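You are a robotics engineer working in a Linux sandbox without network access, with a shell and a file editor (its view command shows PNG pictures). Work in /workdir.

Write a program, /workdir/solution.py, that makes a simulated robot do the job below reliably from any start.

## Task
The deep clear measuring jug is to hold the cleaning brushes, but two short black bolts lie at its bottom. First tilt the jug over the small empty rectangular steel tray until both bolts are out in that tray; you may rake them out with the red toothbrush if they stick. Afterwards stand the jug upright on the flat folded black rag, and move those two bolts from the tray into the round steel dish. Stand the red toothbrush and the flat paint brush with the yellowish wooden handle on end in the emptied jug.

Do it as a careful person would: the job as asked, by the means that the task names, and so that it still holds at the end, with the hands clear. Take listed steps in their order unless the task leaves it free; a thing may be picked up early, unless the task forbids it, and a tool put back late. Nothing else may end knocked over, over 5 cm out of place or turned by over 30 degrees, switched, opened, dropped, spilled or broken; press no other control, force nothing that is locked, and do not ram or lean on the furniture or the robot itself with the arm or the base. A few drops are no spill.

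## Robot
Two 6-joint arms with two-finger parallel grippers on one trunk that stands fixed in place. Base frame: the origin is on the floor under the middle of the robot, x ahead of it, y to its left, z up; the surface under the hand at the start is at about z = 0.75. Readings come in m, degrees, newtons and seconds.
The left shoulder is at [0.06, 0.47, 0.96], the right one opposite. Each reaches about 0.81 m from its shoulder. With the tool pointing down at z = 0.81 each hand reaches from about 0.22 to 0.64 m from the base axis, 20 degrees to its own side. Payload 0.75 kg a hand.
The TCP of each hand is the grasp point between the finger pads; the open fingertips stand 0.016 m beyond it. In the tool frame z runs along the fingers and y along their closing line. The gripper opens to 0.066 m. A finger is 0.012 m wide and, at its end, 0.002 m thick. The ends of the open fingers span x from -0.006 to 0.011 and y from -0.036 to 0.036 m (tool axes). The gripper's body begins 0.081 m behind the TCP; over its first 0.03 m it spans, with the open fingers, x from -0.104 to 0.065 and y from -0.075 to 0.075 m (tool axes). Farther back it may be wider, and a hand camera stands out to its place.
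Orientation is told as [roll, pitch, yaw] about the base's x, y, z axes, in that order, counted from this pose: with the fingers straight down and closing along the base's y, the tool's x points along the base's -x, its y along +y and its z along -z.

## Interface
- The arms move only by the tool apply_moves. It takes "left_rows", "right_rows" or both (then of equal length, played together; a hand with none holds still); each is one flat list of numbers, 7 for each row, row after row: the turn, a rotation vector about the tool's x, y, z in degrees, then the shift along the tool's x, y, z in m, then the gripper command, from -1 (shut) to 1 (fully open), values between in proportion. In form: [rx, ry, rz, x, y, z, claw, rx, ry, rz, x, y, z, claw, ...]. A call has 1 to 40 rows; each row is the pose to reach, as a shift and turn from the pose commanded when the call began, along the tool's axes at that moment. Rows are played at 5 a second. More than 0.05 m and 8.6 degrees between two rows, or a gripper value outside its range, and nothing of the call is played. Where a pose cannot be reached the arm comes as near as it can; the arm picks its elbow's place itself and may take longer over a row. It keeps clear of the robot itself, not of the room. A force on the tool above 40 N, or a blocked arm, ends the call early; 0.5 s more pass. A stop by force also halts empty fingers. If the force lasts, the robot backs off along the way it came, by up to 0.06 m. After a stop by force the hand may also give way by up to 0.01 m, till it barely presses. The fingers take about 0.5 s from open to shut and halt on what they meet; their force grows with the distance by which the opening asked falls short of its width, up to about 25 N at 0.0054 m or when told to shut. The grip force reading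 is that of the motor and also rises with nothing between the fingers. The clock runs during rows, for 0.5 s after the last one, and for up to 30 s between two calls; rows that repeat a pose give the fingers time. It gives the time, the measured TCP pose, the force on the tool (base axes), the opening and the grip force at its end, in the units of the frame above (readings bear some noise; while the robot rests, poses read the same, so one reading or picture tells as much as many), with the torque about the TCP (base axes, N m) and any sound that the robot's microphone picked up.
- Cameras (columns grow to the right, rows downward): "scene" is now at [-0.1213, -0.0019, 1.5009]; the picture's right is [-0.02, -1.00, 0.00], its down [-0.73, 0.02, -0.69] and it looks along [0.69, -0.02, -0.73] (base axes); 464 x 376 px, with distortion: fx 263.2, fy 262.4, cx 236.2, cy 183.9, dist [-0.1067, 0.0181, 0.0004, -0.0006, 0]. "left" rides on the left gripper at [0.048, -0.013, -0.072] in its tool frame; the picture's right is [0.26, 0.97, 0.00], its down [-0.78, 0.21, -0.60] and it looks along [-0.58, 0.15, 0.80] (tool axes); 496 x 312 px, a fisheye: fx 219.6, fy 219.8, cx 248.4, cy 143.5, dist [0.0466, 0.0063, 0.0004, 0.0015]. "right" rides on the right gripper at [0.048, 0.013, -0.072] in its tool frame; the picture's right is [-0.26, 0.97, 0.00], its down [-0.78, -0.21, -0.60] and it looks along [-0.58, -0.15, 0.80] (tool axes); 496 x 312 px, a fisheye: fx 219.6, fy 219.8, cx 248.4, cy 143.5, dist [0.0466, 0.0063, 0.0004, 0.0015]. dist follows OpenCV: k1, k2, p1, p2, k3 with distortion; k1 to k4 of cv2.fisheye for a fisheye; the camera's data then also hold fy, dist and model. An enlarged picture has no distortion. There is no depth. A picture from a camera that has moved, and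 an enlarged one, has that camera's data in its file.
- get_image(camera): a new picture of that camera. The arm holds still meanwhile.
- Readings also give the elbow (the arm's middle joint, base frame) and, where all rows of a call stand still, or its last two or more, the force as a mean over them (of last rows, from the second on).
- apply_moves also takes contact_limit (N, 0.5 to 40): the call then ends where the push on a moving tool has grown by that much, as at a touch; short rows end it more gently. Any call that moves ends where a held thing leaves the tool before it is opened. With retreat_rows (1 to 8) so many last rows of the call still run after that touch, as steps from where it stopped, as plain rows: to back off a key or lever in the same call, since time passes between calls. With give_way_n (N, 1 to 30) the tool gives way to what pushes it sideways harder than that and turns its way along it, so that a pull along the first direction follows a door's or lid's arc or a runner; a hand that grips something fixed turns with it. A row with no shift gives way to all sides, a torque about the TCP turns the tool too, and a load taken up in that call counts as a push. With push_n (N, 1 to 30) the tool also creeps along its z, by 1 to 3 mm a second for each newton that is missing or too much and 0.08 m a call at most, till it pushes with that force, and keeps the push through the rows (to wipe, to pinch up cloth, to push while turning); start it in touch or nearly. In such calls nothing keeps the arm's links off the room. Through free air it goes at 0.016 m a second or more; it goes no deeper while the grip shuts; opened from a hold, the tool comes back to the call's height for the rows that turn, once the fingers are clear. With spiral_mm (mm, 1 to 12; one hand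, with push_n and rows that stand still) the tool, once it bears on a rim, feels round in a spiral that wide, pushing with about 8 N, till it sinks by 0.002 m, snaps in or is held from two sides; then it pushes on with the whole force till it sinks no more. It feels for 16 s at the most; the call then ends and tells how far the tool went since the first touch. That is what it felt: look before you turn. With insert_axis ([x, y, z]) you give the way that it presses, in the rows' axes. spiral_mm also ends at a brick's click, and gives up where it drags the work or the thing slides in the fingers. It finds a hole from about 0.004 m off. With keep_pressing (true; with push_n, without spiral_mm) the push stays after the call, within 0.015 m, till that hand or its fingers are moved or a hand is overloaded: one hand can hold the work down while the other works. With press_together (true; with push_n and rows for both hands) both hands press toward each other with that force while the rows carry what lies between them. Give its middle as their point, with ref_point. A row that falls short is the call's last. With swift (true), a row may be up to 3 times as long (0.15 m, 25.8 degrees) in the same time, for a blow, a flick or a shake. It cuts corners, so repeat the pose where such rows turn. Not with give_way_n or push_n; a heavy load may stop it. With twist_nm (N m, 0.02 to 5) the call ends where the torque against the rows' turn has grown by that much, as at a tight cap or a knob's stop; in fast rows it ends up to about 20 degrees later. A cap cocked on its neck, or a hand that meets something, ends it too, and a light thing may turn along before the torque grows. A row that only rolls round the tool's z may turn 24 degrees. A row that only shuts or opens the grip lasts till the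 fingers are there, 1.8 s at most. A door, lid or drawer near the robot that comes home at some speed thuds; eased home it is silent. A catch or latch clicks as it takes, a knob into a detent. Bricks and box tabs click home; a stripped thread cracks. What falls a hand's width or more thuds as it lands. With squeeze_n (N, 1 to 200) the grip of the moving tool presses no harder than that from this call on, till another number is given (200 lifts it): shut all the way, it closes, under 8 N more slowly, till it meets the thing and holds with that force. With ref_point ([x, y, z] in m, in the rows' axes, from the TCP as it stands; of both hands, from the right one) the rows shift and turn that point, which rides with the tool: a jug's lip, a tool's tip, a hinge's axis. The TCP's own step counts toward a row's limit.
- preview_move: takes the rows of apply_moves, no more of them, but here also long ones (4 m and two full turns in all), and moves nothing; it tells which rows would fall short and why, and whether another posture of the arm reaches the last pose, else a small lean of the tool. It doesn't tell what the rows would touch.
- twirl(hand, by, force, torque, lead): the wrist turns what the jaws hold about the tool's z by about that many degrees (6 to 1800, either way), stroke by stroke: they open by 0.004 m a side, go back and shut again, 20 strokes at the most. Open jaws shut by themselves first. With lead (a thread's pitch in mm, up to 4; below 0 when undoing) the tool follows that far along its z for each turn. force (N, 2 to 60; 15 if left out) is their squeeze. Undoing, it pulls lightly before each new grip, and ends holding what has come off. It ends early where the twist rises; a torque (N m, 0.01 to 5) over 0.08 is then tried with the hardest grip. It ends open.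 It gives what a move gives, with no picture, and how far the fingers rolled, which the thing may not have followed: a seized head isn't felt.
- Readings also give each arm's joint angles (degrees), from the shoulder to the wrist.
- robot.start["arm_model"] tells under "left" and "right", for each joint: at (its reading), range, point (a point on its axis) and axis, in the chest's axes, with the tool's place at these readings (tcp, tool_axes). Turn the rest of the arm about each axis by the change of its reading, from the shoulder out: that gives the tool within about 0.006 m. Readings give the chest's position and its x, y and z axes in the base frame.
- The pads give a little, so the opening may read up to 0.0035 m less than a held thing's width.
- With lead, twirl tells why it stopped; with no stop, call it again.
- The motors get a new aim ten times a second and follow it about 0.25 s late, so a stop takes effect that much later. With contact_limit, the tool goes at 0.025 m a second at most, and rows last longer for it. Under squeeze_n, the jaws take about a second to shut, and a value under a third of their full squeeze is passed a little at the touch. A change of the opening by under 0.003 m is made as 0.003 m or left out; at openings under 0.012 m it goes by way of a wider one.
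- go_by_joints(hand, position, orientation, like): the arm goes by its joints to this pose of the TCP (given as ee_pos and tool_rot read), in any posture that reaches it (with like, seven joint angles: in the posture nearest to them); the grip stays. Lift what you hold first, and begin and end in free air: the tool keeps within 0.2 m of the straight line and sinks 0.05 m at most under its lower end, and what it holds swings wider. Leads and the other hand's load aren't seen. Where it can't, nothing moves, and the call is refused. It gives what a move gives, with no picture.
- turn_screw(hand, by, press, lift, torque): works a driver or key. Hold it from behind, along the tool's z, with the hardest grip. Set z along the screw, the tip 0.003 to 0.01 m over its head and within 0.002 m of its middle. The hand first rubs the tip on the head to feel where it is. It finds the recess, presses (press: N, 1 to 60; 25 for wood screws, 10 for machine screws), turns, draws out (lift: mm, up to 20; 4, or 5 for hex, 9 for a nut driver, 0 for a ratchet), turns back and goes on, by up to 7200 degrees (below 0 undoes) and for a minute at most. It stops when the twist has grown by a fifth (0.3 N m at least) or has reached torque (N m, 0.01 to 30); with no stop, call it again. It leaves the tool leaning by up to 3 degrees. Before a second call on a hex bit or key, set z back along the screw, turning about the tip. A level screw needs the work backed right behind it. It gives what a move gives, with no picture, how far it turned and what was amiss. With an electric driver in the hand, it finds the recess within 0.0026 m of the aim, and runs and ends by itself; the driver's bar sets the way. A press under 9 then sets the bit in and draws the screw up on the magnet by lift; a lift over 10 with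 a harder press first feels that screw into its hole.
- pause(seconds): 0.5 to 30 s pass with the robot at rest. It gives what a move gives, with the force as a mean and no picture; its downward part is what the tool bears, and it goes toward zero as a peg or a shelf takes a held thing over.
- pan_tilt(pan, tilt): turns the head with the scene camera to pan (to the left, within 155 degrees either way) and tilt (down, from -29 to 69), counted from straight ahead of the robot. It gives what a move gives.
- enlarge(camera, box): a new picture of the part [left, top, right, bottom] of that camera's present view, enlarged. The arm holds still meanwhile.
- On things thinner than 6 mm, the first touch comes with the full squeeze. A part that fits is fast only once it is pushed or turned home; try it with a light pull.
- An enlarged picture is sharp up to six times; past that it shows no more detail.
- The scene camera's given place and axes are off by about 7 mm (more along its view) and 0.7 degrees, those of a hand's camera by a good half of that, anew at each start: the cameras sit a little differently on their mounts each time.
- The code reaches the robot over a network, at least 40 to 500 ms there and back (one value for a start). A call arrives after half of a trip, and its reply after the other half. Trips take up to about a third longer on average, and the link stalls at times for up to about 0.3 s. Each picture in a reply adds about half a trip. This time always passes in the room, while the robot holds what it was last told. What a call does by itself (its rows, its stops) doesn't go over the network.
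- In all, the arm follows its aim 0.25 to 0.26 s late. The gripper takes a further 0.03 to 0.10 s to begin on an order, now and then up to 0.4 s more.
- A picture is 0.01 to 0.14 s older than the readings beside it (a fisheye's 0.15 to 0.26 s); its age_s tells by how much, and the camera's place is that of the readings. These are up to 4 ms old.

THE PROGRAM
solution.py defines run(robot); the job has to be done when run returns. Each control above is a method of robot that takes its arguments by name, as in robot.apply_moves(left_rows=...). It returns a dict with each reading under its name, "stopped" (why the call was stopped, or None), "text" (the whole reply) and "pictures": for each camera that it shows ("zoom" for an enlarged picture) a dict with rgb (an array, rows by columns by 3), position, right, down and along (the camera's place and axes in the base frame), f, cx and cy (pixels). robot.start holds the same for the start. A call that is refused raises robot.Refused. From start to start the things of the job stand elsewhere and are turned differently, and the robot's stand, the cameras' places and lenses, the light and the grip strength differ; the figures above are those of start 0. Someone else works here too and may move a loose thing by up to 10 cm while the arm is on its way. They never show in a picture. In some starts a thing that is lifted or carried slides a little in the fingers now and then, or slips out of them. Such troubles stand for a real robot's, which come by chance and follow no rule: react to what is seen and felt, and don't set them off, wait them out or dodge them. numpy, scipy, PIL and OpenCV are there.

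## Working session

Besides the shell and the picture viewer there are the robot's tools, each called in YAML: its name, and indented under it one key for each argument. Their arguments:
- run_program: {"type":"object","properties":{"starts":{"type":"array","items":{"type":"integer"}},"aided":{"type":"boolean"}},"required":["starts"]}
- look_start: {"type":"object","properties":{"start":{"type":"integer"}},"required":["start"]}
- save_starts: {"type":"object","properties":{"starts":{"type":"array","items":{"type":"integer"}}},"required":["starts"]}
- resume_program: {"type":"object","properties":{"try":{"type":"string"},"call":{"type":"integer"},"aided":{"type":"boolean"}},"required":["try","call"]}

Start 0 reads:
clock: 0.0
left_ee_pos: [0.2882, 0.0345, 1.0793]
left_tool_rot: [0.8, 0.5, -0.1]
left_ft_force: [-1.3, 0.7, 0.6]
left_ft_torque: [-0.04, 0.01, -0.01]
left_gripper_width: 0.0661
left_finger_force: 0.1
left_joint angles: [62.3, 32.4, 0.0, 38.6, 0.1, 109.9, 62.2]
left_elbow: [0.1581, 0.2829, 1.181]
right_ee_pos: [0.3638, -0.3502, 1.0822]
right_tool_rot: [-0.2, 0.6, 0.2]
right_ft_force: [-0.3, 0.1, 1.4]
right_ft_torque: [0.02, 0.04, -0.01]
right_gripper_width: 0.0661
right_finger_force: 0.0
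right_joint angles: [21.5, -5.7, 0.0, 92.4, 0.1, 94.0, 21.2]
right_elbow: [0.0871, -0.4589, 1.264]
chest position: [-0.0, 0.0001, 0.9599]
chest axes: [[1.0, 0.0, 0.0], [0.0, 1.0, 0.0], [0.0, 0.0, 1.0]]
head pan, tilt: [-1.3, 46.6]
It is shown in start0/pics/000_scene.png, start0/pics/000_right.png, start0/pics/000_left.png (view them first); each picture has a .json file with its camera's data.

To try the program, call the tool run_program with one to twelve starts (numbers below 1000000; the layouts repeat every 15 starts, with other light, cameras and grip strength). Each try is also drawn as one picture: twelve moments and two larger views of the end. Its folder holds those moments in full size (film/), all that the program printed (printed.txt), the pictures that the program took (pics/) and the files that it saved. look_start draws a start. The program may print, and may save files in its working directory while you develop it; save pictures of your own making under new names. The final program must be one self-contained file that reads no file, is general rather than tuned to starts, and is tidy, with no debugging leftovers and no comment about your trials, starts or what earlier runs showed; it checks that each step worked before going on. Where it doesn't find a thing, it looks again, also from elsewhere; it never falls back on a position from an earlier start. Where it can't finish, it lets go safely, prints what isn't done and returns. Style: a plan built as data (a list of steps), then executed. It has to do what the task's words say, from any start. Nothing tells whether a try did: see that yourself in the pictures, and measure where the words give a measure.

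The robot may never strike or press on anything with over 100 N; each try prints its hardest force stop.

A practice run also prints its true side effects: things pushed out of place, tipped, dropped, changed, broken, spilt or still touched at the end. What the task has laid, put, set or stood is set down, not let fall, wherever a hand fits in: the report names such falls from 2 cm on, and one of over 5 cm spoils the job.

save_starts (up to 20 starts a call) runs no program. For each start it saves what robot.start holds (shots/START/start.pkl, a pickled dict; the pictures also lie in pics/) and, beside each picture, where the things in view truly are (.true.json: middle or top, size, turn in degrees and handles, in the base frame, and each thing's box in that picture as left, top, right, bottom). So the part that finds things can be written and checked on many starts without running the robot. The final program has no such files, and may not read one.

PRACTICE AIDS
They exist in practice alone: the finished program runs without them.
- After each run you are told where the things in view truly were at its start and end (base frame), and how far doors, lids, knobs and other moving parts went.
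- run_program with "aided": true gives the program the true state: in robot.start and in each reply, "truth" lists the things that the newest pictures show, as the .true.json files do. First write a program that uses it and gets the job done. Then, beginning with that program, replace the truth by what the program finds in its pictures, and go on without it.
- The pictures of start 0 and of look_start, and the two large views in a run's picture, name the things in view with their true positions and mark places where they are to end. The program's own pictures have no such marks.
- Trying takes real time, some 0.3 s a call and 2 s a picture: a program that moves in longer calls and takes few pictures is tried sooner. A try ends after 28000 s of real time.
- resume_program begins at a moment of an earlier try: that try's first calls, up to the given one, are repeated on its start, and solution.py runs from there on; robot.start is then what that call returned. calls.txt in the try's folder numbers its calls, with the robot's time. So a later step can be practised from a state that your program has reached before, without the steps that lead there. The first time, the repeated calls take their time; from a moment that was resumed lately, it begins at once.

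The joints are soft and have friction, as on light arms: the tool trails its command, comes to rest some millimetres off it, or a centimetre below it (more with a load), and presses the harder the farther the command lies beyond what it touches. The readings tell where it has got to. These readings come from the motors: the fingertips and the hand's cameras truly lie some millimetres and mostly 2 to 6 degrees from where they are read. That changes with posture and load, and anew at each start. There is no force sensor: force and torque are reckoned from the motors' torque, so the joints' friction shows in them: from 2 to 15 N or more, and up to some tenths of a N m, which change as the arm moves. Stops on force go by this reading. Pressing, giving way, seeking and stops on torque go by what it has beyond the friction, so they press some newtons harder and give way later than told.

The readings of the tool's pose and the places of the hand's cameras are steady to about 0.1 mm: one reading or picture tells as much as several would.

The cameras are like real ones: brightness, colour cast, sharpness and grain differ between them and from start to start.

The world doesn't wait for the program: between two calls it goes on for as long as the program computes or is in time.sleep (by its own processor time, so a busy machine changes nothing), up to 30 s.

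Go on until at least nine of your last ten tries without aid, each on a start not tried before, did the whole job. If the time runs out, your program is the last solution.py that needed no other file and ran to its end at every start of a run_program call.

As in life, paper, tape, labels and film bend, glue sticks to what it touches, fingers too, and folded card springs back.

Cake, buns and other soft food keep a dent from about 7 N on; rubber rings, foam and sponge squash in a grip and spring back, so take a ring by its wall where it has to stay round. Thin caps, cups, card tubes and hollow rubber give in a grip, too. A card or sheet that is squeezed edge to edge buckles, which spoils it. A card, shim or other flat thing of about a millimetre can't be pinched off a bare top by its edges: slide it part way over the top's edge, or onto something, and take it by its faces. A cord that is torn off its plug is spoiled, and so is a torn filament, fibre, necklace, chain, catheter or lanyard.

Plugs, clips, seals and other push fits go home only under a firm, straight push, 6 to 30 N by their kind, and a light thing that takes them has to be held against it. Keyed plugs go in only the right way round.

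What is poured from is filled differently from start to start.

```bash
cd /workdir; ls -laR . | head -60; cat start0/pics/*.json; nproc; free -g; python3 -V; pip list 2>/dev/null
```

```text
.:
total 16
drwxr-xr-x  4 agent agent 4096 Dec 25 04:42 .
drwxr-xr-x 22 root  root  4096 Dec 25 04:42 ..
drwxr-xr-x  2 agent agent 4096 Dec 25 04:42 pics
drwxr-xr-x  3 agent agent 4096 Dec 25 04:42 start0

./pics:
total 8
drwxr-xr-x 2 agent agent 4096 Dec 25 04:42 .
drwxr-xr-x 4 agent agent 4096 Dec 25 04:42 ..

./start0:
total 12
drwxr-xr-x 3 agent agent 4096 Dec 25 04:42 .
drwxr-xr-x 4 agent agent 4096 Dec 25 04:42 ..
drwxr-xr-x 2 agent agent 4096 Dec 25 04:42 pics

./start0/pics:
total 788
drwxr-xr-x 2 agent agent   4096 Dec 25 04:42 .
drwxr-xr-x 3 agent agent   4096 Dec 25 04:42 ..
-rw-r--r-- 1 agent agent    272 Jan  1  1970 000_left.json
-rw-r--r-- 1 agent agent 227562 Jan  1  1970 000_left.png
-rw-r--r-- 1 agent agent    275 Jan  1  1970 000_right.json
-rw-r--r-- 1 agent agent 259068 Jan  1  1970 000_right.png
-rw-r--r-- 1 agent agent    279 Jan  1  1970 000_scene.json
-rw-r--r-- 1 agent agent 293584 Jan  1  1970 000_scene.png
{"position": [0.2396, 0.0209, 1.1519], "right": [-0.2546, 0.9669, 0.0162], "down": [0.7807, 0.1956, 0.5935], "along": [0.5707, 0.1637, -0.8047], "f": 219.6, "cx": 248.4, "cy": 143.5, "fy": 219.8, "dist": [0.0466, 0.0063, 0.0004, 0.0015], "model": "fisheye", "age_s": 0.22}{"position": [0.3153, -0.337, 1.1551], "right": [0.2523, 0.9676, -0.0044], "down": [0.7824, -0.2013, 0.5893], "along": [0.5694, -0.1522, -0.8079], "f": 219.6, "cx": 248.4, "cy": 143.5, "fy": 219.8, "dist": [0.0466, 0.0063, 0.0004, 0.0015], "model": "fisheye", "age_s": 0.253}{"position": [-0.1213, -0.0019, 1.5009], "right": [-0.0228, -0.9997, 0.0], "down": [-0.726, 0.0166, -0.6875], "along":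 [0.6873, -0.0157, -0.7262], "f": 263.2, "cx": 236.2, "cy": 183.9, "fy": 262.4, "dist": [-0.1067, 0.0181, 0.0004, -0.0006, 0], "model": "radial", "age_s": 0.029}2
               total        used        free      shared  buff/cache   available
Mem:               3           0           3           0           0           3
Swap:              0           0           0
Python 3.13.15
```

View /workdir/start0/pics/000_scene.png

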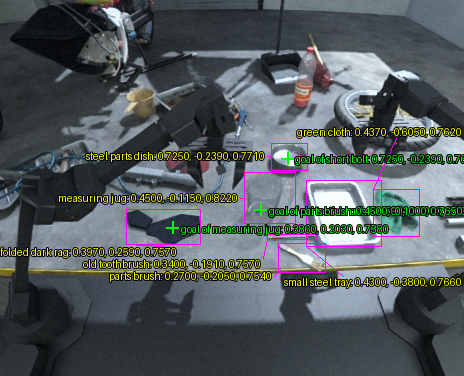

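View /workdir/start0/pics/000_right.png

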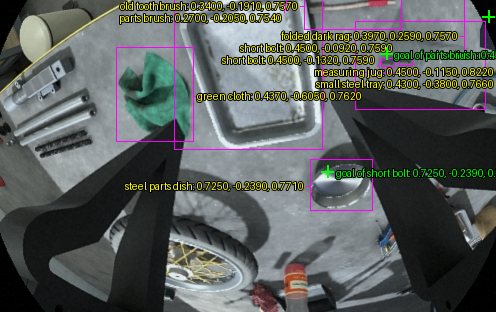

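View /workdir/start0/pics/000_left.png

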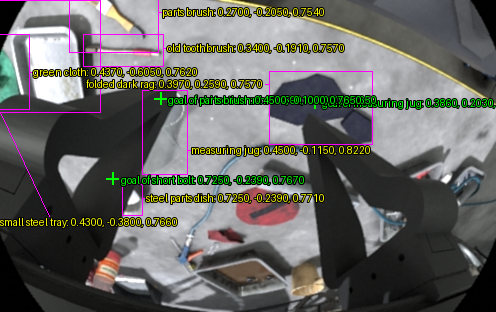

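save_starts:
  starts: [0,1,2,3,4,5,6,7,8,9,10,11,12,13,14,15,16,17,18,19]

```text
shots/0: start.pkl, pics/000_scene.true.json, pics/000_right.true.json, pics/000_left.true.json
shots/1: start.pkl, pics/000_scene.true.json, pics/000_right.true.json, pics/000_left.true.json
shots/2: start.pkl, pics/000_scene.true.json, pics/000_right.true.json, pics/000_left.true.json
shots/3: start.pkl, pics/000_scene.true.json, pics/000_right.true.json, pics/000_left.true.json
shots/4: start.pkl, pics/000_scene.true.json, pics/000_right.true.json, pics/000_left.true.json
shots/5: start.pkl, pics/000_scene.true.json, pics/000_right.true.json, pics/000_left.true.json
shots/6: start.pkl, pics/000_scene.true.json, pics/000_right.true.json, pics/000_left.true.json
shots/7: start.pkl, pics/000_scene.true.json, pics/000_right.true.json, pics/000_left.true.json
shots/8: start.pkl, pics/000_scene.true.json, pics/000_right.true.json, pics/000_left.true.json
shots/9: start.pkl, pics/000_scene.true.json, pics/000_right.true.json, pics/000_left.true.json
shots/10: start.pkl, pics/000_scene.true.json, pics/000_right.true.json, pics/000_left.true.json
shots/11: start.pkl, pics/000_scene.true.json, pics/000_right.true.json, pics/000_left.true.json
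shots/12: start.pkl, pics/000_scene.true.json, pics/000_right.true.json, pics/000_left.true.json
shots/13: start.pkl, pics/000_scene.true.json, pics/000_right.true.json, pics/000_left.true.json
shots/14: start.pkl, pics/000_scene.true.json, pics/000_right.true.json, pics/000_left.true.json
shots/15: start.pkl, pics/000_scene.true.json, pics/000_right.true.json, pics/000_left.true.json
shots/16: start.pkl, pics/000_scene.true.json, pics/000_right.true.json, pics/000_left.true.json
shots/17: start.pkl, pics/000_scene.true.json, pics/000_right.true.json, pics/000_left.true.json
shots/18: start.pkl, pics/000_scene.true.json, pics/000_right.true.json, pics/000_left.true.json
shots/19: start.pkl, pics/000_scene.true.json, pics/000_right.true.json, pics/000_left.true.json
```

```bash
cd /workdir; python3 -c "
import numpy, scipy, cv2, PIL
print(numpy.__version__, scipy.__version__, cv2.__version__, PIL.__version__)
import pkgutil
print([m.name for m in pkgutil.iter_modules() if not m.name.startswith('_')][-60:])
"; ls shots shots/0 shots/0/*; which gcc g++
```

```text
2.3.5 1.16.1 4.12.0 12.3.0
['this', 'threading', 'timeit', 'tkinter', 'token', 'tokenize', 'tomllib', 'trace', 'traceback', 'tracemalloc', 'tty', 'turtle', 'turtledemo', 'types', 'typing', 'unittest', 'urllib', 'uuid', 'venv', 'warnings', 'wave', 'weakref', 'webbrowser', 'wsgiref', 'xml', 'xmlrpc', 'zipapp', 'zipfile', 'zipimport', 'zoneinfo', 'array', 'binascii', 'cmath', 'fcntl', 'grp', 'math', 'mmap', 'pyexpat', 'readline', 'resource', 'select', 'syslog', 'termios', 'unicodedata', 'xxlimited', 'xxlimited_35', 'xxsubtype', 'zlib', 'OpenGL', 'PIL', 'absl', 'etils', 'fsspec', 'glfw', 'importlib_resources', 'mujoco', 'numpy', 'scipy', 'typing_extensions', 'zipp']
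shots/0/start.pkl

shots:
0
1
10
11
12
13
14
15
16
17
18
19
2
3
4
5
6
7
8
9

shots/0:
pics
start.pkl

shots/0/pics:
000_left.json
000_left.png
000_left.true.json
000_right.json
000_right.png
000_right.true.json
000_scene.json
000_scene.png
000_scene.true.jsonwhich: no gcc in (/usr/local/sbin:/usr/local/bin:/usr/sbin:/usr/bin:/sbin:/bin)
which: no g++ in (/usr/local/sbin:/usr/local/bin:/usr/sbin:/usr/bin:/sbin:/bin)
```

```bash
cd /workdir; cat shots/0/pics/000_scene.true.json; echo; python3 -c "
import pickle,pprint
s=pickle.load(open('shots/0/start.pkl','rb'))
for k,v in s.items():
    if k=='pictures':
        for c,p in v.items(): print(c,{a:(b if a!='rgb' else b.shape) for a,b in p.items()})
    else: print(k,repr(v))
"
```

```text
{"time_s": 0.0, "things": [{"name": "measuring jug", "centre": [0.45, -0.115, 0.822], "size": [0.173, 0.12, 0.145], "yaw": -90.0, "tilt": 0, "foot_top_z": [0.75, 0.895], "handles": [[0.45, -0.195, 0.83]], "box": [244, 172, 295, 223]}, {"name": "small steel tray", "centre": [0.43, -0.38, 0.766], "size": [0.205, 0.281, 0.033], "yaw": -90.0, "tilt": 0, "foot_top_z": [0.75, 0.783], "box": [306, 180, 381, 246]}, {"name": "folded dark rag", "centre": [0.397, 0.259, 0.757], "size": [0.28, 0.128, 0.014], "yaw": -101.0, "tilt": 0, "foot_top_z": [0.75, 0.764], "box": [126, 209, 200, 244]}, {"name": "short bolt", "centre": [0.45, -0.092, 0.759], "size": [0.023, 0.011, 0.012], "yaw": -90.0, "tilt": 8, "foot_top_z": [0.751, 0.767]}, {"name": "steel parts dish", "centre": [0.725, -0.239, 0.771], "size": [0.15, 0.146, 0.042], "yaw": -97.0, "tilt": 0, "foot_top_z": [0.75, 0.792], "box": [271, 143, 307, 170]}, {"name": "short bolt", "centre": [0.45, -0.132, 0.759], "size": [0.023, 0.011, 0.012], "yaw": -90.0, "tilt": 8, "foot_top_z": [0.751, 0.767]}, {"name":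 "old toothbrush", "centre": [0.34, -0.191, 0.757], "size": [0.163, 0.012, 0.015], "yaw": -90.0, "tilt": 0, "foot_top_z": [0.75, 0.765], "box": [267, 234, 316, 239]}, {"name": "parts brush", "centre": [0.27, -0.205, 0.754], "size": [0.15, 0.028, 0.009], "yaw": -125.0, "tilt": 1, "foot_top_z": [0.749, 0.76], "box": [278, 243, 325, 272]}, {"name": "green cloth", "centre": [0.437, -0.605, 0.762], "corners": [[0.543, -0.57, 0.758], [0.398, -0.525, 0.753], [0.346, -0.63, 0.751], [0.48, -0.67, 0.754]], "top_z": 0.792, "own_corners": [[0.346, -0.63, 0.751], [0.424, -0.682, 0.751], [0.491, -0.572, 0.751], [0.333, -0.575, 0.751]], "lies_open": 0.46, "box": [373, 189, 419, 236]}]}
stopped None
text 'clock: 0.0\nleft_ee_pos: [0.2882, 0.0345, 1.0793]\nleft_tool_rot: [0.8, 0.5, -0.1]\nleft_ft_force: [-1.3, 0.7, 0.6]\nleft_ft_torque: [-0.04, 0.01, -0.01]\nleft_gripper_width: 0.0661\nleft_finger_force: 0.1\nleft_joint angles: [62.3, 32.4, 0.0, 38.6, 0.1, 109.9, 62.2]\nleft_elbow: [0.1581, 0.2829, 1.181]\nright_ee_pos: [0.3638, -0.3502, 1.0822]\nright_tool_rot: [-0.2, 0.6, 0.2]\nright_ft_force: [-0.3, 0.1, 1.4]\nright_ft_torque: [0.02, 0.04, -0.01]\nright_gripper_width: 0.0661\nright_finger_force: 0.0\nright_joint angles: [21.5, -5.7, 0.0, 92.4, 0.1, 94.0, 21.2]\nright_elbow: [0.0871, -0.4589, 1.264]\nchest position: [-0.0, 0.0001, 0.9599]\nchest axes: [[1.0, 0.0, 0.0], [0.0, 1.0, 0.0], [0.0, 0.0, 1.0]]\nhead pan, tilt: [-1.3, 46.6]'
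clock 0.0
left_ee_pos [0.2882, 0.0345, 1.0793]
left_tool_rot [0.8, 0.5, -0.1]
left_ft_force [-1.3, 0.7, 0.6]
left_ft_torque [-0.04, 0.01, -0.01]
left_gripper_width 0.0661
left_finger_force 0.1
left_joint angles [62.3, 32.4, 0.0, 38.6, 0.1, 109.9, 62.2]
left_elbow [0.1581, 0.2829, 1.181]
right_ee_pos [0.3638, -0.3502, 1.0822]
right_tool_rot [-0.2, 0.6, 0.2]
right_ft_force [-0.3, 0.1, 1.4]
right_ft_torque [0.02, 0.04, -0.01]
right_gripper_width 0.0661
right_finger_force 0.0
right_joint angles [21.5, -5.7, 0.0, 92.4, 0.1, 94.0, 21.2]
right_elbow [0.0871, -0.4589, 1.264]
chest position [-0.0, 0.0001, 0.9599]
chest axes [[1.0, 0.0, 0.0], [0.0, 1.0, 0.0], [0.0, 0.0, 1.0]]
head pan, tilt [-1.3, 46.6]
scene {'position': array([-0.1213, -0.0019,  1.5009]), 'right': array([-0.0228, -0.9997,  0.    ]), 'down': array([-0.726 ,  0.0166, -0.6875]), 'along': array([ 0.6873, -0.0157, -0.7262]), 'f': 263.2, 'cx': 236.2, 'cy': 183.9, 'fy': 262.4, 'dist': array([-0.1067,  0.0181,  0.0004, -0.0006,  0.    ]), 'model': 'radial', 'age_s': 0.029, 'rgb': (376, 464, 3)}
right {'position': array([ 0.3153, -0.337 ,  1.1551]), 'right': array([ 0.2523,  0.9676, -0.0044]), 'down': array([ 0.7824, -0.2013,  0.5893]), 'along': array([ 0.5694, -0.1522, -0.8079]), 'f': 219.6, 'cx': 248.4, 'cy': 143.5, 'fy': 219.8, 'dist': array([0.0466, 0.0063, 0.0004, 0.0015]), 'model': 'fisheye', 'age_s': 0.253, 'rgb': (312, 496, 3)}
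left {'position': array([0.2396, 0.0209, 1.1519]), 'right': array([-0.2546,  0.9669,  0.0162]), 'down': array([0.7807, 0.1956, 0.5935]), 'along': array([ 0.5707,  0.1637, -0.8047]), 'f': 219.6, 'cx': 248.4, 'cy': 143.5, 'fy': 219.8, 'dist': array([0.0466, 0.0063, 0.0004, 0.0015]), 'model': 'fisheye', 'age_s': 0.22, 'rgb': (312, 496, 3)}
arm_model {'left': {'at': [62.34, 32.44, 0.0, 38.56, 0.09, 109.91, 62.21], 'range': [[-175.0, 175.0], [-104.0, 70.0], [0.0, 0.0], [2.0, 178.0], [-175.0, 175.0], [-105.0, 126.0], [-175.0, 175.0]], 'point': [[0.06, 0.47, -0.0481], [0.06, 0.47, 0.0], [0.06, 0.47, 0.0], [0.1581, 0.2829, 0.2212], [0.2458, 0.1154, 0.2863], [0.2897, 0.0317, 0.3189], [0.2888, 0.0331, 0.2142]], 'axis': [[0.0, 0.0, -1.0], [0.8857, 0.4643, 0.0], [0.0, 0.0, 0.0], [0.8857, 0.4643, 0.0], [-0.439, 0.8375, -0.3256], [0.8859, 0.4638, -0.0015], [0.0087, -0.0134, 0.9999]], 'slides': [False, False, False, False, False, False, False], 'tcp': [0.2881, 0.0344, 0.1192], 'tool_axes': [[-1.0, 0.0019, 0.0079], [0.002, 0.9999, 0.0134], [-0.0079, 0.0134, -0.9999]]}, 'right': {'at': [21.45, -5.75, 0.0, 92.41, 0.05, 93.97, 21.24], 'range': [[-175.0, 175.0], [-104.0, 70.0], [0.0, 0.0], [2.0, 178.0], [-175.0, 175.0], [-105.0, 126.0], [-175.0, 175.0]], 'point': [[0.06, -0.47, -0.048], [0.06, -0.47, 0.0], [0.06, -0.47, 0.0], [0.0872, -0.4593, 0.3045], [0.273, -0.3863, 0.3161], [0.3659, -0.3498, 0.3219], [0.3648, -0.3501, 0.2172]], 'axis': [[0.0, 0.0, 1.0], [-0.3658, 0.9307, 0.0], [0.0, 0.0, 0.0], [-0.3658, 0.9307, 0.0], [0.9291, 0.3651, 0.0583], [-0.3658, 0.9307, 0.001], [-0.0105, -0.0031, -0.9999]], 'slides': [False, False, False, False, False, False, False], 'tcp': [0.3639, -0.3504, 0.1222], 'tool_axes': [[-0.9999, -0.0029, 0.0098], [-0.0029, 1.0, -0.0031], [-0.0097, -0.0031, -0.9999]]}}
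```

```bash
cd /workdir; cat > mont.py <<'E'
import sys,pickle,numpy as np,cv2
from PIL import Image
def mont(ims,cols,out,scale=1):
    h=max(i.shape[0] for i in ims);w=max(i.shape[1] for i in ims)
    rows=(len(ims)+cols-1)//cols
    M=np.zeros((rows*h,cols*w,3),np.uint8)
    for k,i in enumerate(ims):
        M[k//cols*h:k//cols*h+i.shape[0],k%cols*w:k%cols*w+i.shape[1]]=i
    if scale!=1: M=cv2.resize(M,None,fx=scale,fy=scale,interpolation=cv2.INTER_CUBIC if scale>1 else cv2.INTER_AREA)
    Image.fromarray(M).save(out)
if __name__=='__main__':
    mont([np.array(Image.open(f).convert('RGB')) for f in sys.argv[4:]],int(sys.argv[2]),sys.argv[1],float(sys.argv[3]))
E
mkdir -p v; python3 mont.py v/a.png 4 1 $(for i in $(seq 0 15); do echo shots/$i/pics/000_scene.png; done)
python3 - <<'E'
import json
for i in range(20):
    print('--',i)
    t=json.load(open(f'/workdir/shots/{i}/pics/000_scene.true.json'))
    print(type(t), len(t))
E
```

```text
-- 0
<class 'dict'> 2
-- 1
<class 'dict'> 2
-- 2
<class 'dict'> 2
-- 3
<class 'dict'> 2
-- 4
<class 'dict'> 2
-- 5
<class 'dict'> 2
-- 6
<class 'dict'> 2
-- 7
<class 'dict'> 2
-- 8
<class 'dict'> 2
-- 9
<class 'dict'> 2
-- 10
<class 'dict'> 2
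-- 11
<class 'dict'> 2
-- 12
<class 'dict'> 2
-- 13
<class 'dict'> 2
-- 14
<class 'dict'> 2
-- 15
<class 'dict'> 2
-- 16
<class 'dict'> 2
-- 17
<class 'dict'> 2
-- 18
<class 'dict'> 2
-- 19
<class 'dict'> 2
```

View /workdir/v/a.png

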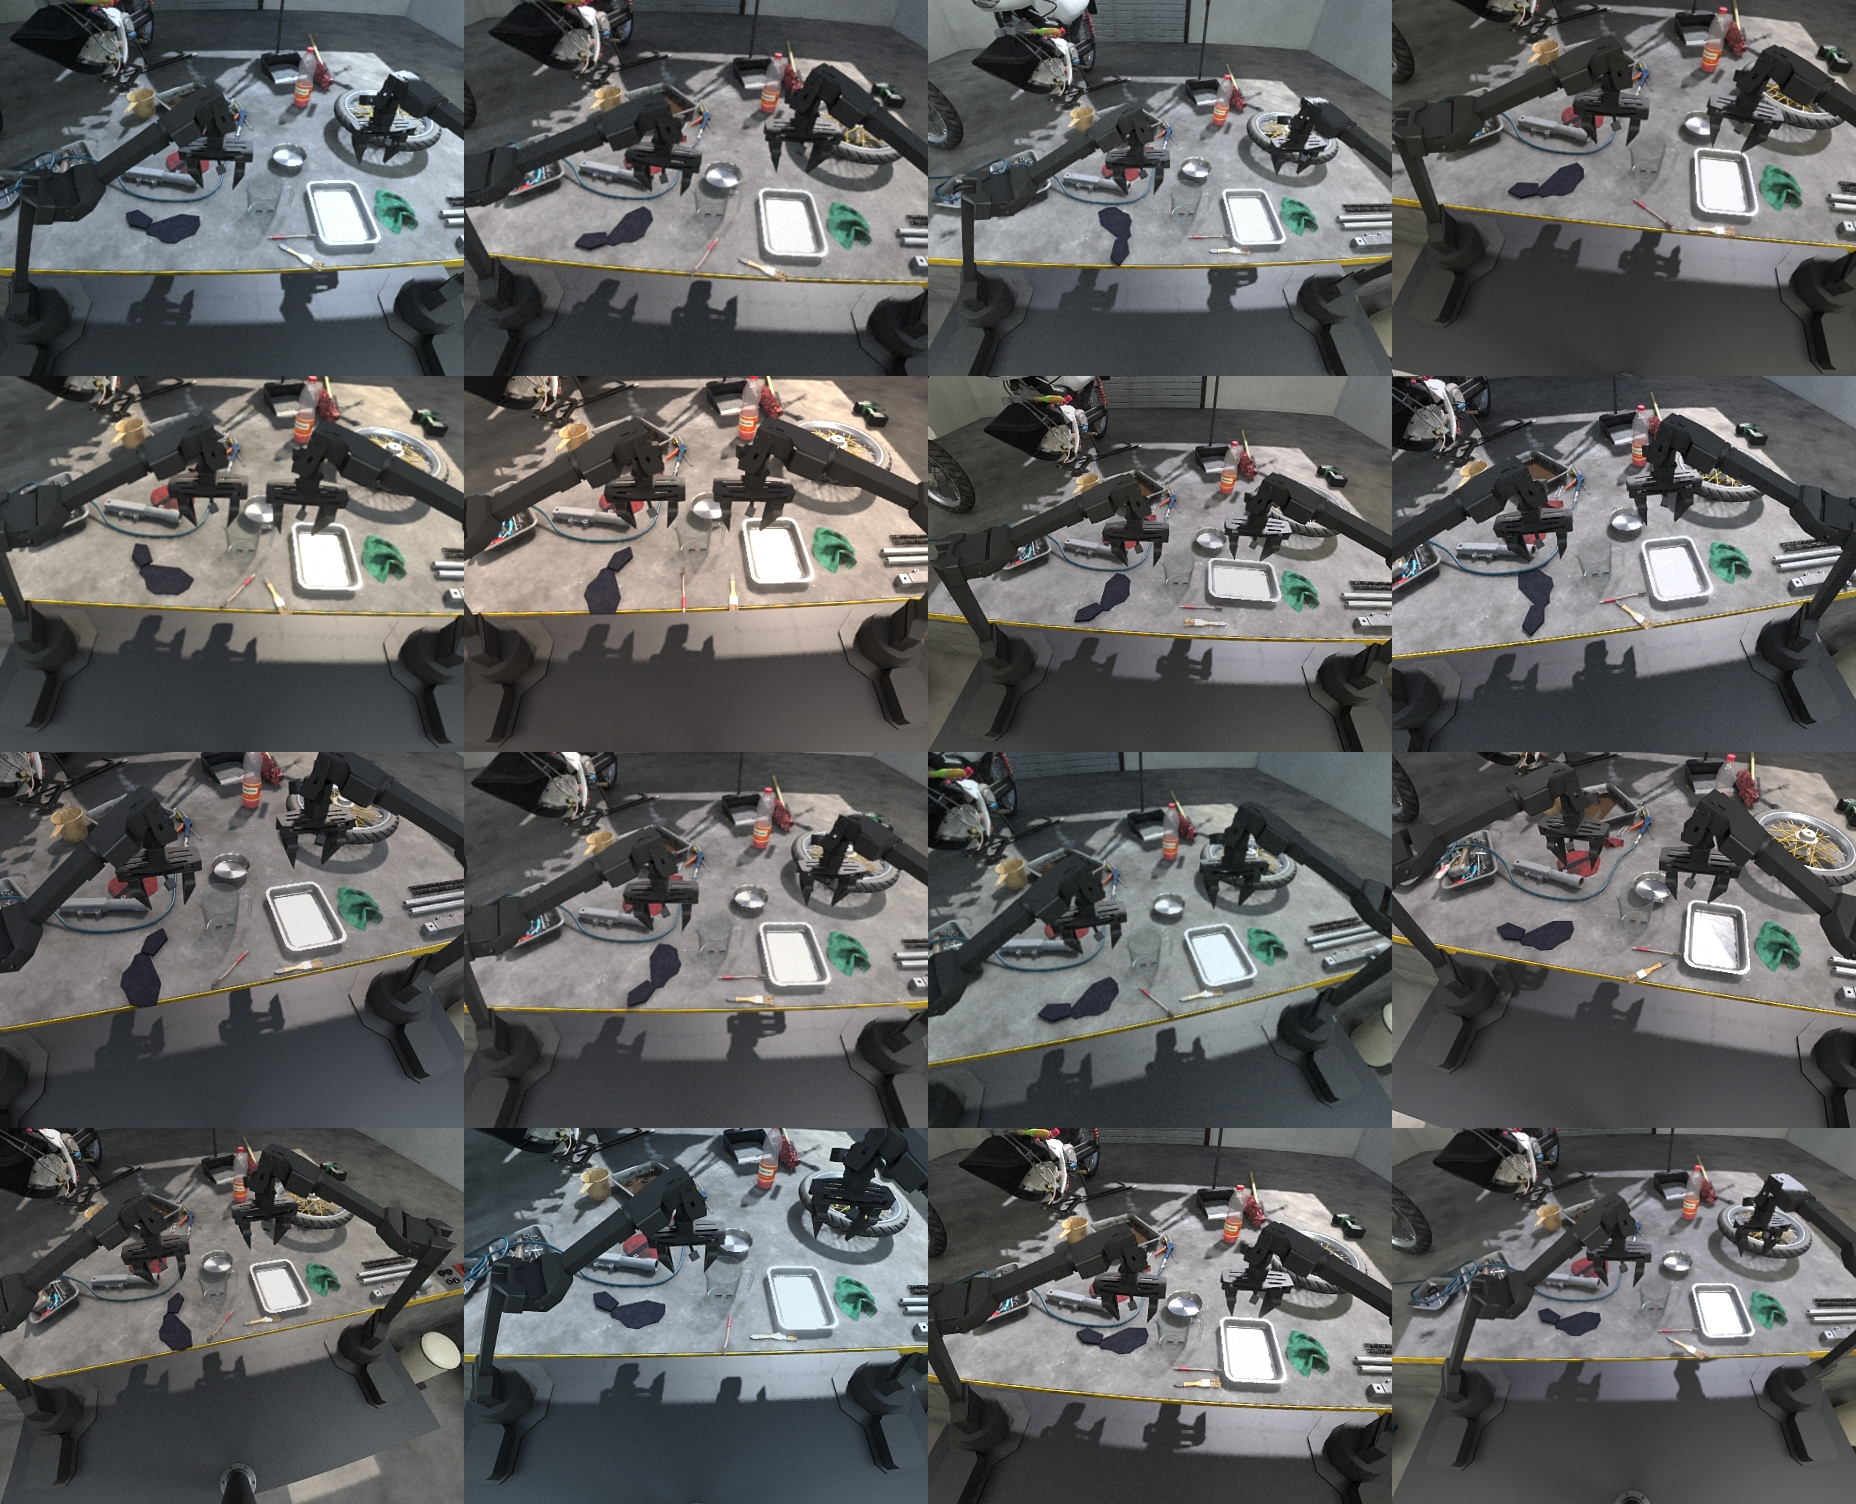

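```bash
cd /workdir; python3 - <<'E'
import json,pickle
for i in range(20):
    s=pickle.load(open(f'shots/{i}/start.pkl','rb'))
    print('--',i,s['chest position'],s['left_ee_pos'],s['right_ee_pos'],s['head pan, tilt'],s['arm_model']['left']['point'][1],s['pictures']['scene']['f'],s['pictures']['right']['f'])
    seen={}
    for c in ['scene','left','right']:
        for t in json.load(open(f'shots/{i}/pics/000_{c}.true.json'))['things']:
            seen[(t['name'],tuple(t['centre']))]=t
    for k,t in sorted(seen.items()):
        if 'bolt' in t['name'] and i>2: continue
        print('  ',t['name'][:14].ljust(14),t['centre'],t.get('size'),t.get('yaw'),t.get('handles',''))
E
```

```text
-- 0 [-0.0, 0.0001, 0.9599] [0.2882, 0.0345, 1.0793] [0.3638, -0.3502, 1.0822] [-1.3, 46.6] [0.06, 0.47, 0.0] 263.2 219.6
   folded dark ra [0.397, 0.259, 0.757] [0.28, 0.128, 0.014] -101.0 
   green cloth    [0.437, -0.605, 0.762] None None 
   measuring jug  [0.45, -0.115, 0.822] [0.173, 0.12, 0.145] -90.0 [[0.45, -0.195, 0.83]]
   old toothbrush [0.34, -0.191, 0.757] [0.163, 0.012, 0.015] -90.0 
   parts brush    [0.27, -0.205, 0.754] [0.15, 0.028, 0.009] -125.0 
   short bolt     [0.45, -0.132, 0.759] [0.023, 0.011, 0.012] -90.0 
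   short bolt     [0.45, -0.092, 0.759] [0.023, 0.011, 0.012] -90.0 
   small steel tr [0.43, -0.38, 0.766] [0.205, 0.281, 0.033] -90.0 
   steel parts di [0.725, -0.239, 0.771] [0.15, 0.146, 0.042] -97.0 
-- 1 [0.0001, 0.0002, 0.96] [0.2706, 0.1054, 1.0811] [0.3124, -0.1681, 1.1265] [3.7, 45.7] [0.06, 0.47, 0.0] 262.4 219.6
   folded dark ra [0.349, 0.315, 0.757] [0.28, 0.128, 0.014] -55.0 
   measuring jug  [0.45, -0.015, 0.822] [0.173, 0.12, 0.145] -90.0 [[0.45, -0.095, 0.83]]
   old toothbrush [0.283, 0.012, 0.757] [0.163, 0.012, 0.015] 150.0 
   parts brush    [0.256, -0.165, 0.754] [0.15, 0.028, 0.009] -112.0 
   small steel tr [0.43, -0.28, 0.766] [0.205, 0.281, 0.033] -90.0 
   steel parts di [0.631, -0.041, 0.771] [0.15, 0.146, 0.042] 134.0 
-- 2 [-0.0, -0.0001, 0.9599] [0.2871, 0.0418, 1.0797] [0.3648, -0.3804, 1.0826] [-0.7, 44.8] [0.06, 0.47, 0.0] 224.7 219.6
   folded dark ra [0.362, 0.16, 0.757] [0.28, 0.128, 0.014] 18.0 
   green cloth    [0.437, -0.605, 0.762] None None 
   measuring jug  [0.45, -0.115, 0.822] [0.173, 0.12, 0.145] -90.0 [[0.45, -0.195, 0.83]]
   old toothbrush [0.34, -0.191, 0.757] [0.163, 0.012, 0.015] -90.0 
   parts brush    [0.28, -0.257, 0.754] [0.15, 0.028, 0.009] -90.0 
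   short bolt     [0.45, -0.132, 0.759] [0.023, 0.011, 0.012] -90.0 
   short bolt     [0.45, -0.092, 0.759] [0.023, 0.011, 0.012] -90.0 
   small steel tr [0.43, -0.38, 0.766] [0.205, 0.281, 0.033] -90.0 
   steel parts di [0.713, -0.179, 0.771] [0.15, 0.146, 0.042] -47.0 
-- 3 [-0.0001, 0.0001, 0.9601] [0.2787, 0.0813, 1.0806] [0.3018, -0.186, 1.0825] [5.8, 55.0] [0.06, 0.47, 0.0] 255.5 219.6
   folded dark ra [0.349, 0.338, 0.757] [0.28, 0.128, 0.014] -61.0 
   measuring jug  [0.45, -0.015, 0.822] [0.173, 0.12, 0.145] -90.0 [[0.45, -0.095, 0.83]]
   old toothbrush [0.281, -0.036, 0.757] [0.163, 0.012, 0.015] -125.0 
   parts brush    [0.239, -0.225, 0.754] [0.15, 0.028, 0.009] -89.0 
   small steel tr [0.43, -0.28, 0.766] [0.205, 0.281, 0.033] -90.0 
   steel parts di [0.711, -0.215, 0.771] [0.15, 0.146, 0.042] -90.0 
-- 4 [-0.0001, -0.0, 0.9598] [0.2811, 0.0729, 1.0808] [0.2655, -0.1165, 1.0811] [1.6, 53.9] [0.06, 0.47, 0.0] 269.2 219.6
   folded dark ra [0.36, 0.291, 0.757] [0.28, 0.128, 0.014] -129.0 
   measuring jug  [0.45, -0.015, 0.822] [0.173, 0.12, 0.145] -90.0 [[0.45, -0.095, 0.83]]
   old toothbrush [0.291, 0.008, 0.757] [0.163, 0.012, 0.015] 141.0 
   parts brush    [0.279, -0.106, 0.754] [0.15, 0.028, 0.009] -155.0 
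   small steel tr [0.43, -0.28, 0.766] [0.205, 0.281, 0.033] -90.0 
   steel parts di [0.631, -0.071, 0.771] [0.15, 0.146, 0.042] 11.0 
-- 5 [0.0002, -0.0, 0.9601] [0.2746, 0.0936, 1.0809] [0.2656, -0.117, 1.081] [-2.5, 53.9] [0.06, 0.47, 0.0] 268.8 219.6
   folded dark ra [0.343, 0.282, 0.757] [0.28, 0.128, 0.014] 167.0 
   measuring jug  [0.45, -0.015, 0.822] [0.173, 0.12, 0.145] -90.0 [[0.45, -0.095, 0.83]]
   old toothbrush [0.295, 0.038, 0.757] [0.163, 0.012, 0.015] 0.0 
   parts brush    [0.276, -0.117, 0.754] [0.15, 0.028, 0.009] 176.0 
   small steel tr [0.43, -0.28, 0.766] [0.205, 0.281, 0.033] -90.0 
   steel parts di [0.642, -0.065, 0.771] [0.15, 0.146, 0.042] -93.0 
-- 6 [0.0001, 0.0001, 0.9599] [0.2731, 0.0989, 1.0809] [0.3049, -0.1799, 1.0815] [3.9, 47.5] [0.06, 0.47, 0.0] 226.4 219.6
   folded dark ra [0.353, 0.28, 0.757] [0.28, 0.128, 0.014] -33.0 
   measuring jug  [0.45, -0.015, 0.822] [0.173, 0.12, 0.145] -90.0 [[0.45, -0.095, 0.83]]
   old toothbrush [0.34, -0.092, 0.757] [0.163, 0.012, 0.015] -90.0 
   parts brush    [0.276, -0.107, 0.754] [0.15, 0.028, 0.009] 90.0 
   small steel tr [0.47, -0.266, 0.766] [0.205, 0.281, 0.033] 177.0 
   steel parts di [0.707, -0.151, 0.771] [0.15, 0.146, 0.042] -125.0 
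-- 7 [0.0, 0.0, 0.9599] [0.2725, 0.1, 1.0807] [0.3103, -0.1709, 1.1226] [-9.0, 49.4] [0.06, 0.47, 0.0] 259.7 219.6
   folded dark ra [0.383, 0.216, 0.757] [0.28, 0.128, 0.014] 6.0 
   measuring jug  [0.45, -0.015, 0.822] [0.173, 0.12, 0.145] -90.0 [[0.45, -0.095, 0.83]]
   old toothbrush [0.34, -0.078, 0.757] [0.163, 0.012, 0.015] -84.0 
   parts brush    [0.275, -0.1, 0.754] [0.15, 0.028, 0.009] -140.0 
   small steel tr [0.43, -0.28, 0.766] [0.205, 0.281, 0.033] -90.0 
   steel parts di [0.702, -0.147, 0.771] [0.15, 0.146, 0.042] 81.0 
-- 8 [0.0, -0.0001, 0.96] [0.2895, 0.0266, 1.0792] [0.315, -0.2758, 1.1115] [-12.7, 53.1] [0.06, 0.47, 0.0] 279.8 219.6
   folded dark ra [0.356, 0.153, 0.757] [0.28, 0.128, 0.014] 164.0 
   measuring jug  [0.45, -0.115, 0.822] [0.173, 0.12, 0.145] -90.0 [[0.45, -0.195, 0.83]]
   old toothbrush [0.289, -0.1, 0.757] [0.163, 0.012, 0.015] 128.0 
   parts brush    [0.248, -0.297, 0.754] [0.15, 0.028, 0.009] -89.0 
   small steel tr [0.43, -0.38, 0.766] [0.205, 0.281, 0.033] -90.0 
   steel parts di [0.712, -0.185, 0.771] [0.15, 0.146, 0.042] 132.0 
-- 9 [-0.0, 0.0002, 0.96] [0.2816, 0.0723, 1.0799] [0.3564, -0.3047, 1.0827] [-1.1, 49.3] [0.06, 0.47, 0.0] 258.7 219.6
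   folded dark ra [0.352, 0.149, 0.757] [0.28, 0.128, 0.014] -24.0 
   green cloth    [0.437, -0.556, 0.762] None None 
   measuring jug  [0.45, -0.065, 0.822] [0.173, 0.12, 0.145] -90.0 [[0.45, -0.145, 0.83]]
   old toothbrush [0.34, -0.142, 0.757] [0.163, 0.012, 0.015] -90.0 
   parts brush    [0.257, -0.156, 0.754] [0.15, 0.028, 0.009] -93.0 
   small steel tr [0.43, -0.33, 0.766] [0.205, 0.281, 0.033] -90.0 
   steel parts di [0.723, -0.218, 0.771] [0.15, 0.146, 0.042] 21.0 
-- 10 [-0.0001, -0.0001, 0.9599] [0.2877, 0.0382, 1.0799] [0.3088, -0.2831, 1.1382] [-13.0, 46.5] [0.06, 0.47, 0.0] 251.2 219.6
   folded dark ra [0.336, 0.141, 0.757] [0.28, 0.128, 0.014] -75.0 
   measuring jug  [0.45, -0.115, 0.822] [0.173, 0.12, 0.145] -90.0 [[0.45, -0.195, 0.83]]
   old toothbrush [0.292, -0.106, 0.757] [0.163, 0.012, 0.015] -146.0 
   parts brush    [0.28, -0.257, 0.754] [0.15, 0.028, 0.009] -90.0 
   small steel tr [0.43, -0.38, 0.766] [0.205, 0.281, 0.033] -90.0 
   steel parts di [0.744, -0.264, 0.771] [0.15, 0.146, 0.042] -90.0 
-- 11 [0.0001, 0.0001, 0.96] [0.3512, 0.2284, 1.0814] [0.2867, -0.0448, 1.0803] [10.5, 54.6] [0.06, 0.47, 0.0] 264.0 219.6
   folded dark ra [0.33, 0.436, 0.757] [0.28, 0.128, 0.014] -80.0 
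   measuring jug  [0.45, 0.085, 0.822] [0.173, 0.12, 0.145] -90.0 [[0.45, 0.005, 0.83]]
   old toothbrush [0.34, 0.009, 0.757] [0.163, 0.012, 0.015] -90.0 
   parts brush    [0.268, 0.023, 0.754] [0.15, 0.028, 0.009] 130.0 
   small steel tr [0.43, -0.18, 0.766] [0.205, 0.281, 0.033] -90.0 
   steel parts di [0.61, 0.06, 0.771] [0.15, 0.146, 0.042] -92.0 
-- 12 [-0.0, -0.0, 0.96] [0.2794, 0.0787, 1.0814] [0.3026, -0.184, 1.1274] [-12.5, 56.4] [0.06, 0.47, 0.0] 213.4 219.6
   folded dark ra [0.361, 0.134, 0.757] [0.28, 0.128, 0.014] 179.0 
   measuring jug  [0.45, -0.065, 0.822] [0.173, 0.12, 0.145] -90.0 [[0.45, -0.145, 0.83]]
   old toothbrush [0.295, -0.047, 0.757] [0.163, 0.012, 0.015] 132.0 
   parts brush    [0.28, -0.207, 0.754] [0.15, 0.028, 0.009] -90.0 
   small steel tr [0.43, -0.33, 0.766] [0.205, 0.281, 0.033] -90.0 
   steel parts di [0.62, -0.09, 0.771] [0.15, 0.146, 0.042] -169.0 
-- 13 [-0.0001, 0.0002, 0.9599] [0.2899, 0.0178, 1.0799] [0.2948, -0.2969, 1.1644] [-1.6, 55.1] [0.06, 0.47, 0.0] 266.1 219.6
   folded dark ra [0.399, 0.237, 0.757] [0.28, 0.128, 0.014] -109.0 
   measuring jug  [0.45, -0.115, 0.822] [0.173, 0.12, 0.145] -90.0 [[0.45, -0.195, 0.83]]
   old toothbrush [0.292, -0.109, 0.757] [0.163, 0.012, 0.015] 166.0 
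   parts brush    [0.28, -0.257, 0.754] [0.15, 0.028, 0.009] -90.0 
   small steel tr [0.43, -0.38, 0.766] [0.205, 0.281, 0.033] -90.0 
   steel parts di [0.715, -0.173, 0.771] [0.15, 0.146, 0.042] -26.0 
-- 14 [0.0, 0.0001, 0.9602] [0.2746, 0.095, 1.0808] [0.3099, -0.1723, 1.0825] [3.7, 45.7] [0.06, 0.47, 0.0] 257.8 219.6
   folded dark ra [0.445, 0.23, 0.757] [0.28, 0.128, 0.014] -87.0 
   measuring jug  [0.45, -0.015, 0.822] [0.173, 0.12, 0.145] -90.0 [[0.45, -0.095, 0.83]]
   old toothbrush [0.34, -0.091, 0.757] [0.163, 0.012, 0.015] -90.0 
   parts brush    [0.287, -0.087, 0.754] [0.15, 0.028, 0.009] -83.0 
   small steel tr [0.43, -0.28, 0.766] [0.205, 0.281, 0.033] -90.0 
   steel parts di [0.629, -0.037, 0.771] [0.15, 0.146, 0.042] 3.0 
-- 15 [-0.0001, -0.0001, 0.96] [0.2896, 0.0169, 1.0792] [0.4104, -0.3769, 1.0819] [-1.1, 52.4] [0.06, 0.47, 0.0] 221.5 219.6
   folded dark ra [0.397, 0.259, 0.757] [0.28, 0.128, 0.014] -101.0 
   green cloth    [0.437, -0.605, 0.762] None None 
   measuring jug  [0.45, -0.115, 0.822] [0.173, 0.12, 0.145] -90.0 [[0.45, -0.195, 0.83]]
   old toothbrush [0.34, -0.191, 0.757] [0.163, 0.012, 0.015] -90.0 
   parts brush    [0.27, -0.205, 0.754] [0.15, 0.028, 0.009] -125.0 
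   small steel tr [0.43, -0.38, 0.766] [0.205, 0.281, 0.033] -90.0 
   steel parts di [0.725, -0.239, 0.771] [0.15, 0.146, 0.042] -97.0 
-- 16 [0.0, -0.0001, 0.9599] [0.2798, 0.0765, 1.0804] [0.2689, -0.1088, 1.1153] [2.8, 59.0] [0.06, 0.47, 0.0] 263.1 219.6
   folded dark ra [0.349, 0.315, 0.757] [0.28, 0.128, 0.014] -55.0 
   measuring jug  [0.45, -0.015, 0.822] [0.173, 0.12, 0.145] -90.0 [[0.45, -0.095, 0.83]]
   old toothbrush [0.283, 0.012, 0.757] [0.163, 0.012, 0.015] 150.0 
   parts brush    [0.256, -0.165, 0.754] [0.15, 0.028, 0.009] -112.0 
   small steel tr [0.43, -0.28, 0.766] [0.205, 0.281, 0.033] -90.0 
   steel parts di [0.631, -0.041, 0.771] [0.15, 0.146, 0.042] 134.0 
-- 17 [0.0001, -0.0, 0.9601] [0.396, 0.4706, 1.0775] [0.3213, -0.3114, 1.0823] [-9.5, 48.0] [0.06, 0.47, 0.0] 269.9 219.6
   14 mm socket   [0.572, 0.569, 0.769] [0.02, 0.02, 0.031] -90.0 
   T-handle socke [0.638, 0.627, 0.765] [0.162, 0.068, 0.015] -149.0 
   blue pliers    [0.623, 0.642, 0.764] [0.165, 0.039, 0.013] 16.0 
   blue pliers ha [0.6, 0.657, 0.763] None None 
   club hammer    [0.662, 0.707, 0.789] [0.24, 0.082, 0.036] -163.0 
   folded dark ra [0.362, 0.16, 0.757] [0.28, 0.128, 0.014] 18.0 
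   fork leg       [0.625, 0.296, 0.772] [0.049, 0.088, 0.324] -103.0 
   measuring jug  [0.45, -0.115, 0.822] [0.173, 0.12, 0.145] -90.0 [[0.45, -0.195, 0.83]]
   old toothbrush [0.34, -0.191, 0.757] [0.163, 0.012, 0.015] -90.0 
   parts brush    [0.28, -0.257, 0.754] [0.15, 0.028, 0.009] -90.0 
   ratchet handle [0.579, 0.722, 0.804] [0.235, 0.036, 0.031] -165.0 
   red screwdrive [0.527, 0.63, 0.77] [0.11, 0.024, 0.024] -32.0 
   small steel tr [0.43, -0.38, 0.766] [0.205, 0.281, 0.033] -90.0 
   steel parts di [0.713, -0.179, 0.771] [0.15, 0.146, 0.042] -47.0 
-- 18 [-0.0, 0.0002, 0.9597] [0.2755, 0.0911, 1.1178] [0.3026, -0.1843, 1.0821] [13.3, 62.0] [0.06, 0.47, 0.0] 225.7 219.6
   folded dark ra [0.349, 0.338, 0.757] [0.28, 0.128, 0.014] -61.0 
   measuring jug  [0.45, -0.015, 0.822] [0.173, 0.12, 0.145] -90.0 [[0.45, -0.095, 0.83]]
   old toothbrush [0.281, -0.036, 0.757] [0.163, 0.012, 0.015] -125.0 
   parts brush    [0.239, -0.225, 0.754] [0.15, 0.028, 0.009] -89.0 
   small steel tr [0.43, -0.28, 0.766] [0.205, 0.281, 0.033] -90.0 
   steel parts di [0.711, -0.215, 0.771] [0.15, 0.146, 0.042] -90.0 
-- 19 [-0.0002, -0.0, 0.9601] [0.281, 0.0732, 1.0804] [0.3018, -0.1862, 1.0822] [7.9, 52.9] [0.06, 0.47, 0.0] 273.1 219.6
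   folded dark ra [0.36, 0.291, 0.757] [0.28, 0.128, 0.014] -129.0 
   measuring jug  [0.45, -0.015, 0.822] [0.173, 0.12, 0.145] -90.0 [[0.45, -0.095, 0.83]]
   old toothbrush [0.291, 0.008, 0.757] [0.163, 0.012, 0.015] 141.0 
   parts brush    [0.279, -0.106, 0.754] [0.15, 0.028, 0.009] -155.0 
   small steel tr [0.43, -0.28, 0.766] [0.205, 0.281, 0.033] -90.0 
   steel parts di [0.631, -0.071, 0.771] [0.15, 0.146, 0.042] 11.0 
```

```bash
cd /workdir; cat > solution.py <<'E'
import numpy as np, pickle
def run(robot):
    print([a for a in dir(robot) if not a.startswith('__')])
    out=[]
    for box in ([240,165,310,235],[260,220,340,285],[120,185,210,260],[295,170,390,255],[260,130,320,180]):
        r=robot.enlarge(camera='scene',box=box)
        p=r['pictures']['zoom']
        print({k:(v if k!='rgb' else v.shape) for k,v in p.items()})
        print(r['text'])
        print(r.keys())
    r=robot.get_image(camera='right'); print(r['text']); print(r.keys())
    r=robot.enlarge(camera='right',box=[150,0,400,160]); print(r['text'])
    r=robot.preview_move(right_rows=[0,0,0,0,0,0.2,1, 0,0,0,-0.4,0,0.2,1]); print(r)
    r=robot.apply_moves(right_rows=[0,0,0,0,0,0.02,1, 0,0,0,0,0,0.04,1]); print(r['text']); print(r.keys(), r['pictures'].keys())
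    r=robot.pause(seconds=1); print(r['text'])
    r=robot.pan_tilt(pan=-10,tilt=55); print(r['text'],r['pictures'].keys())
E
```

```text
(no output)
```

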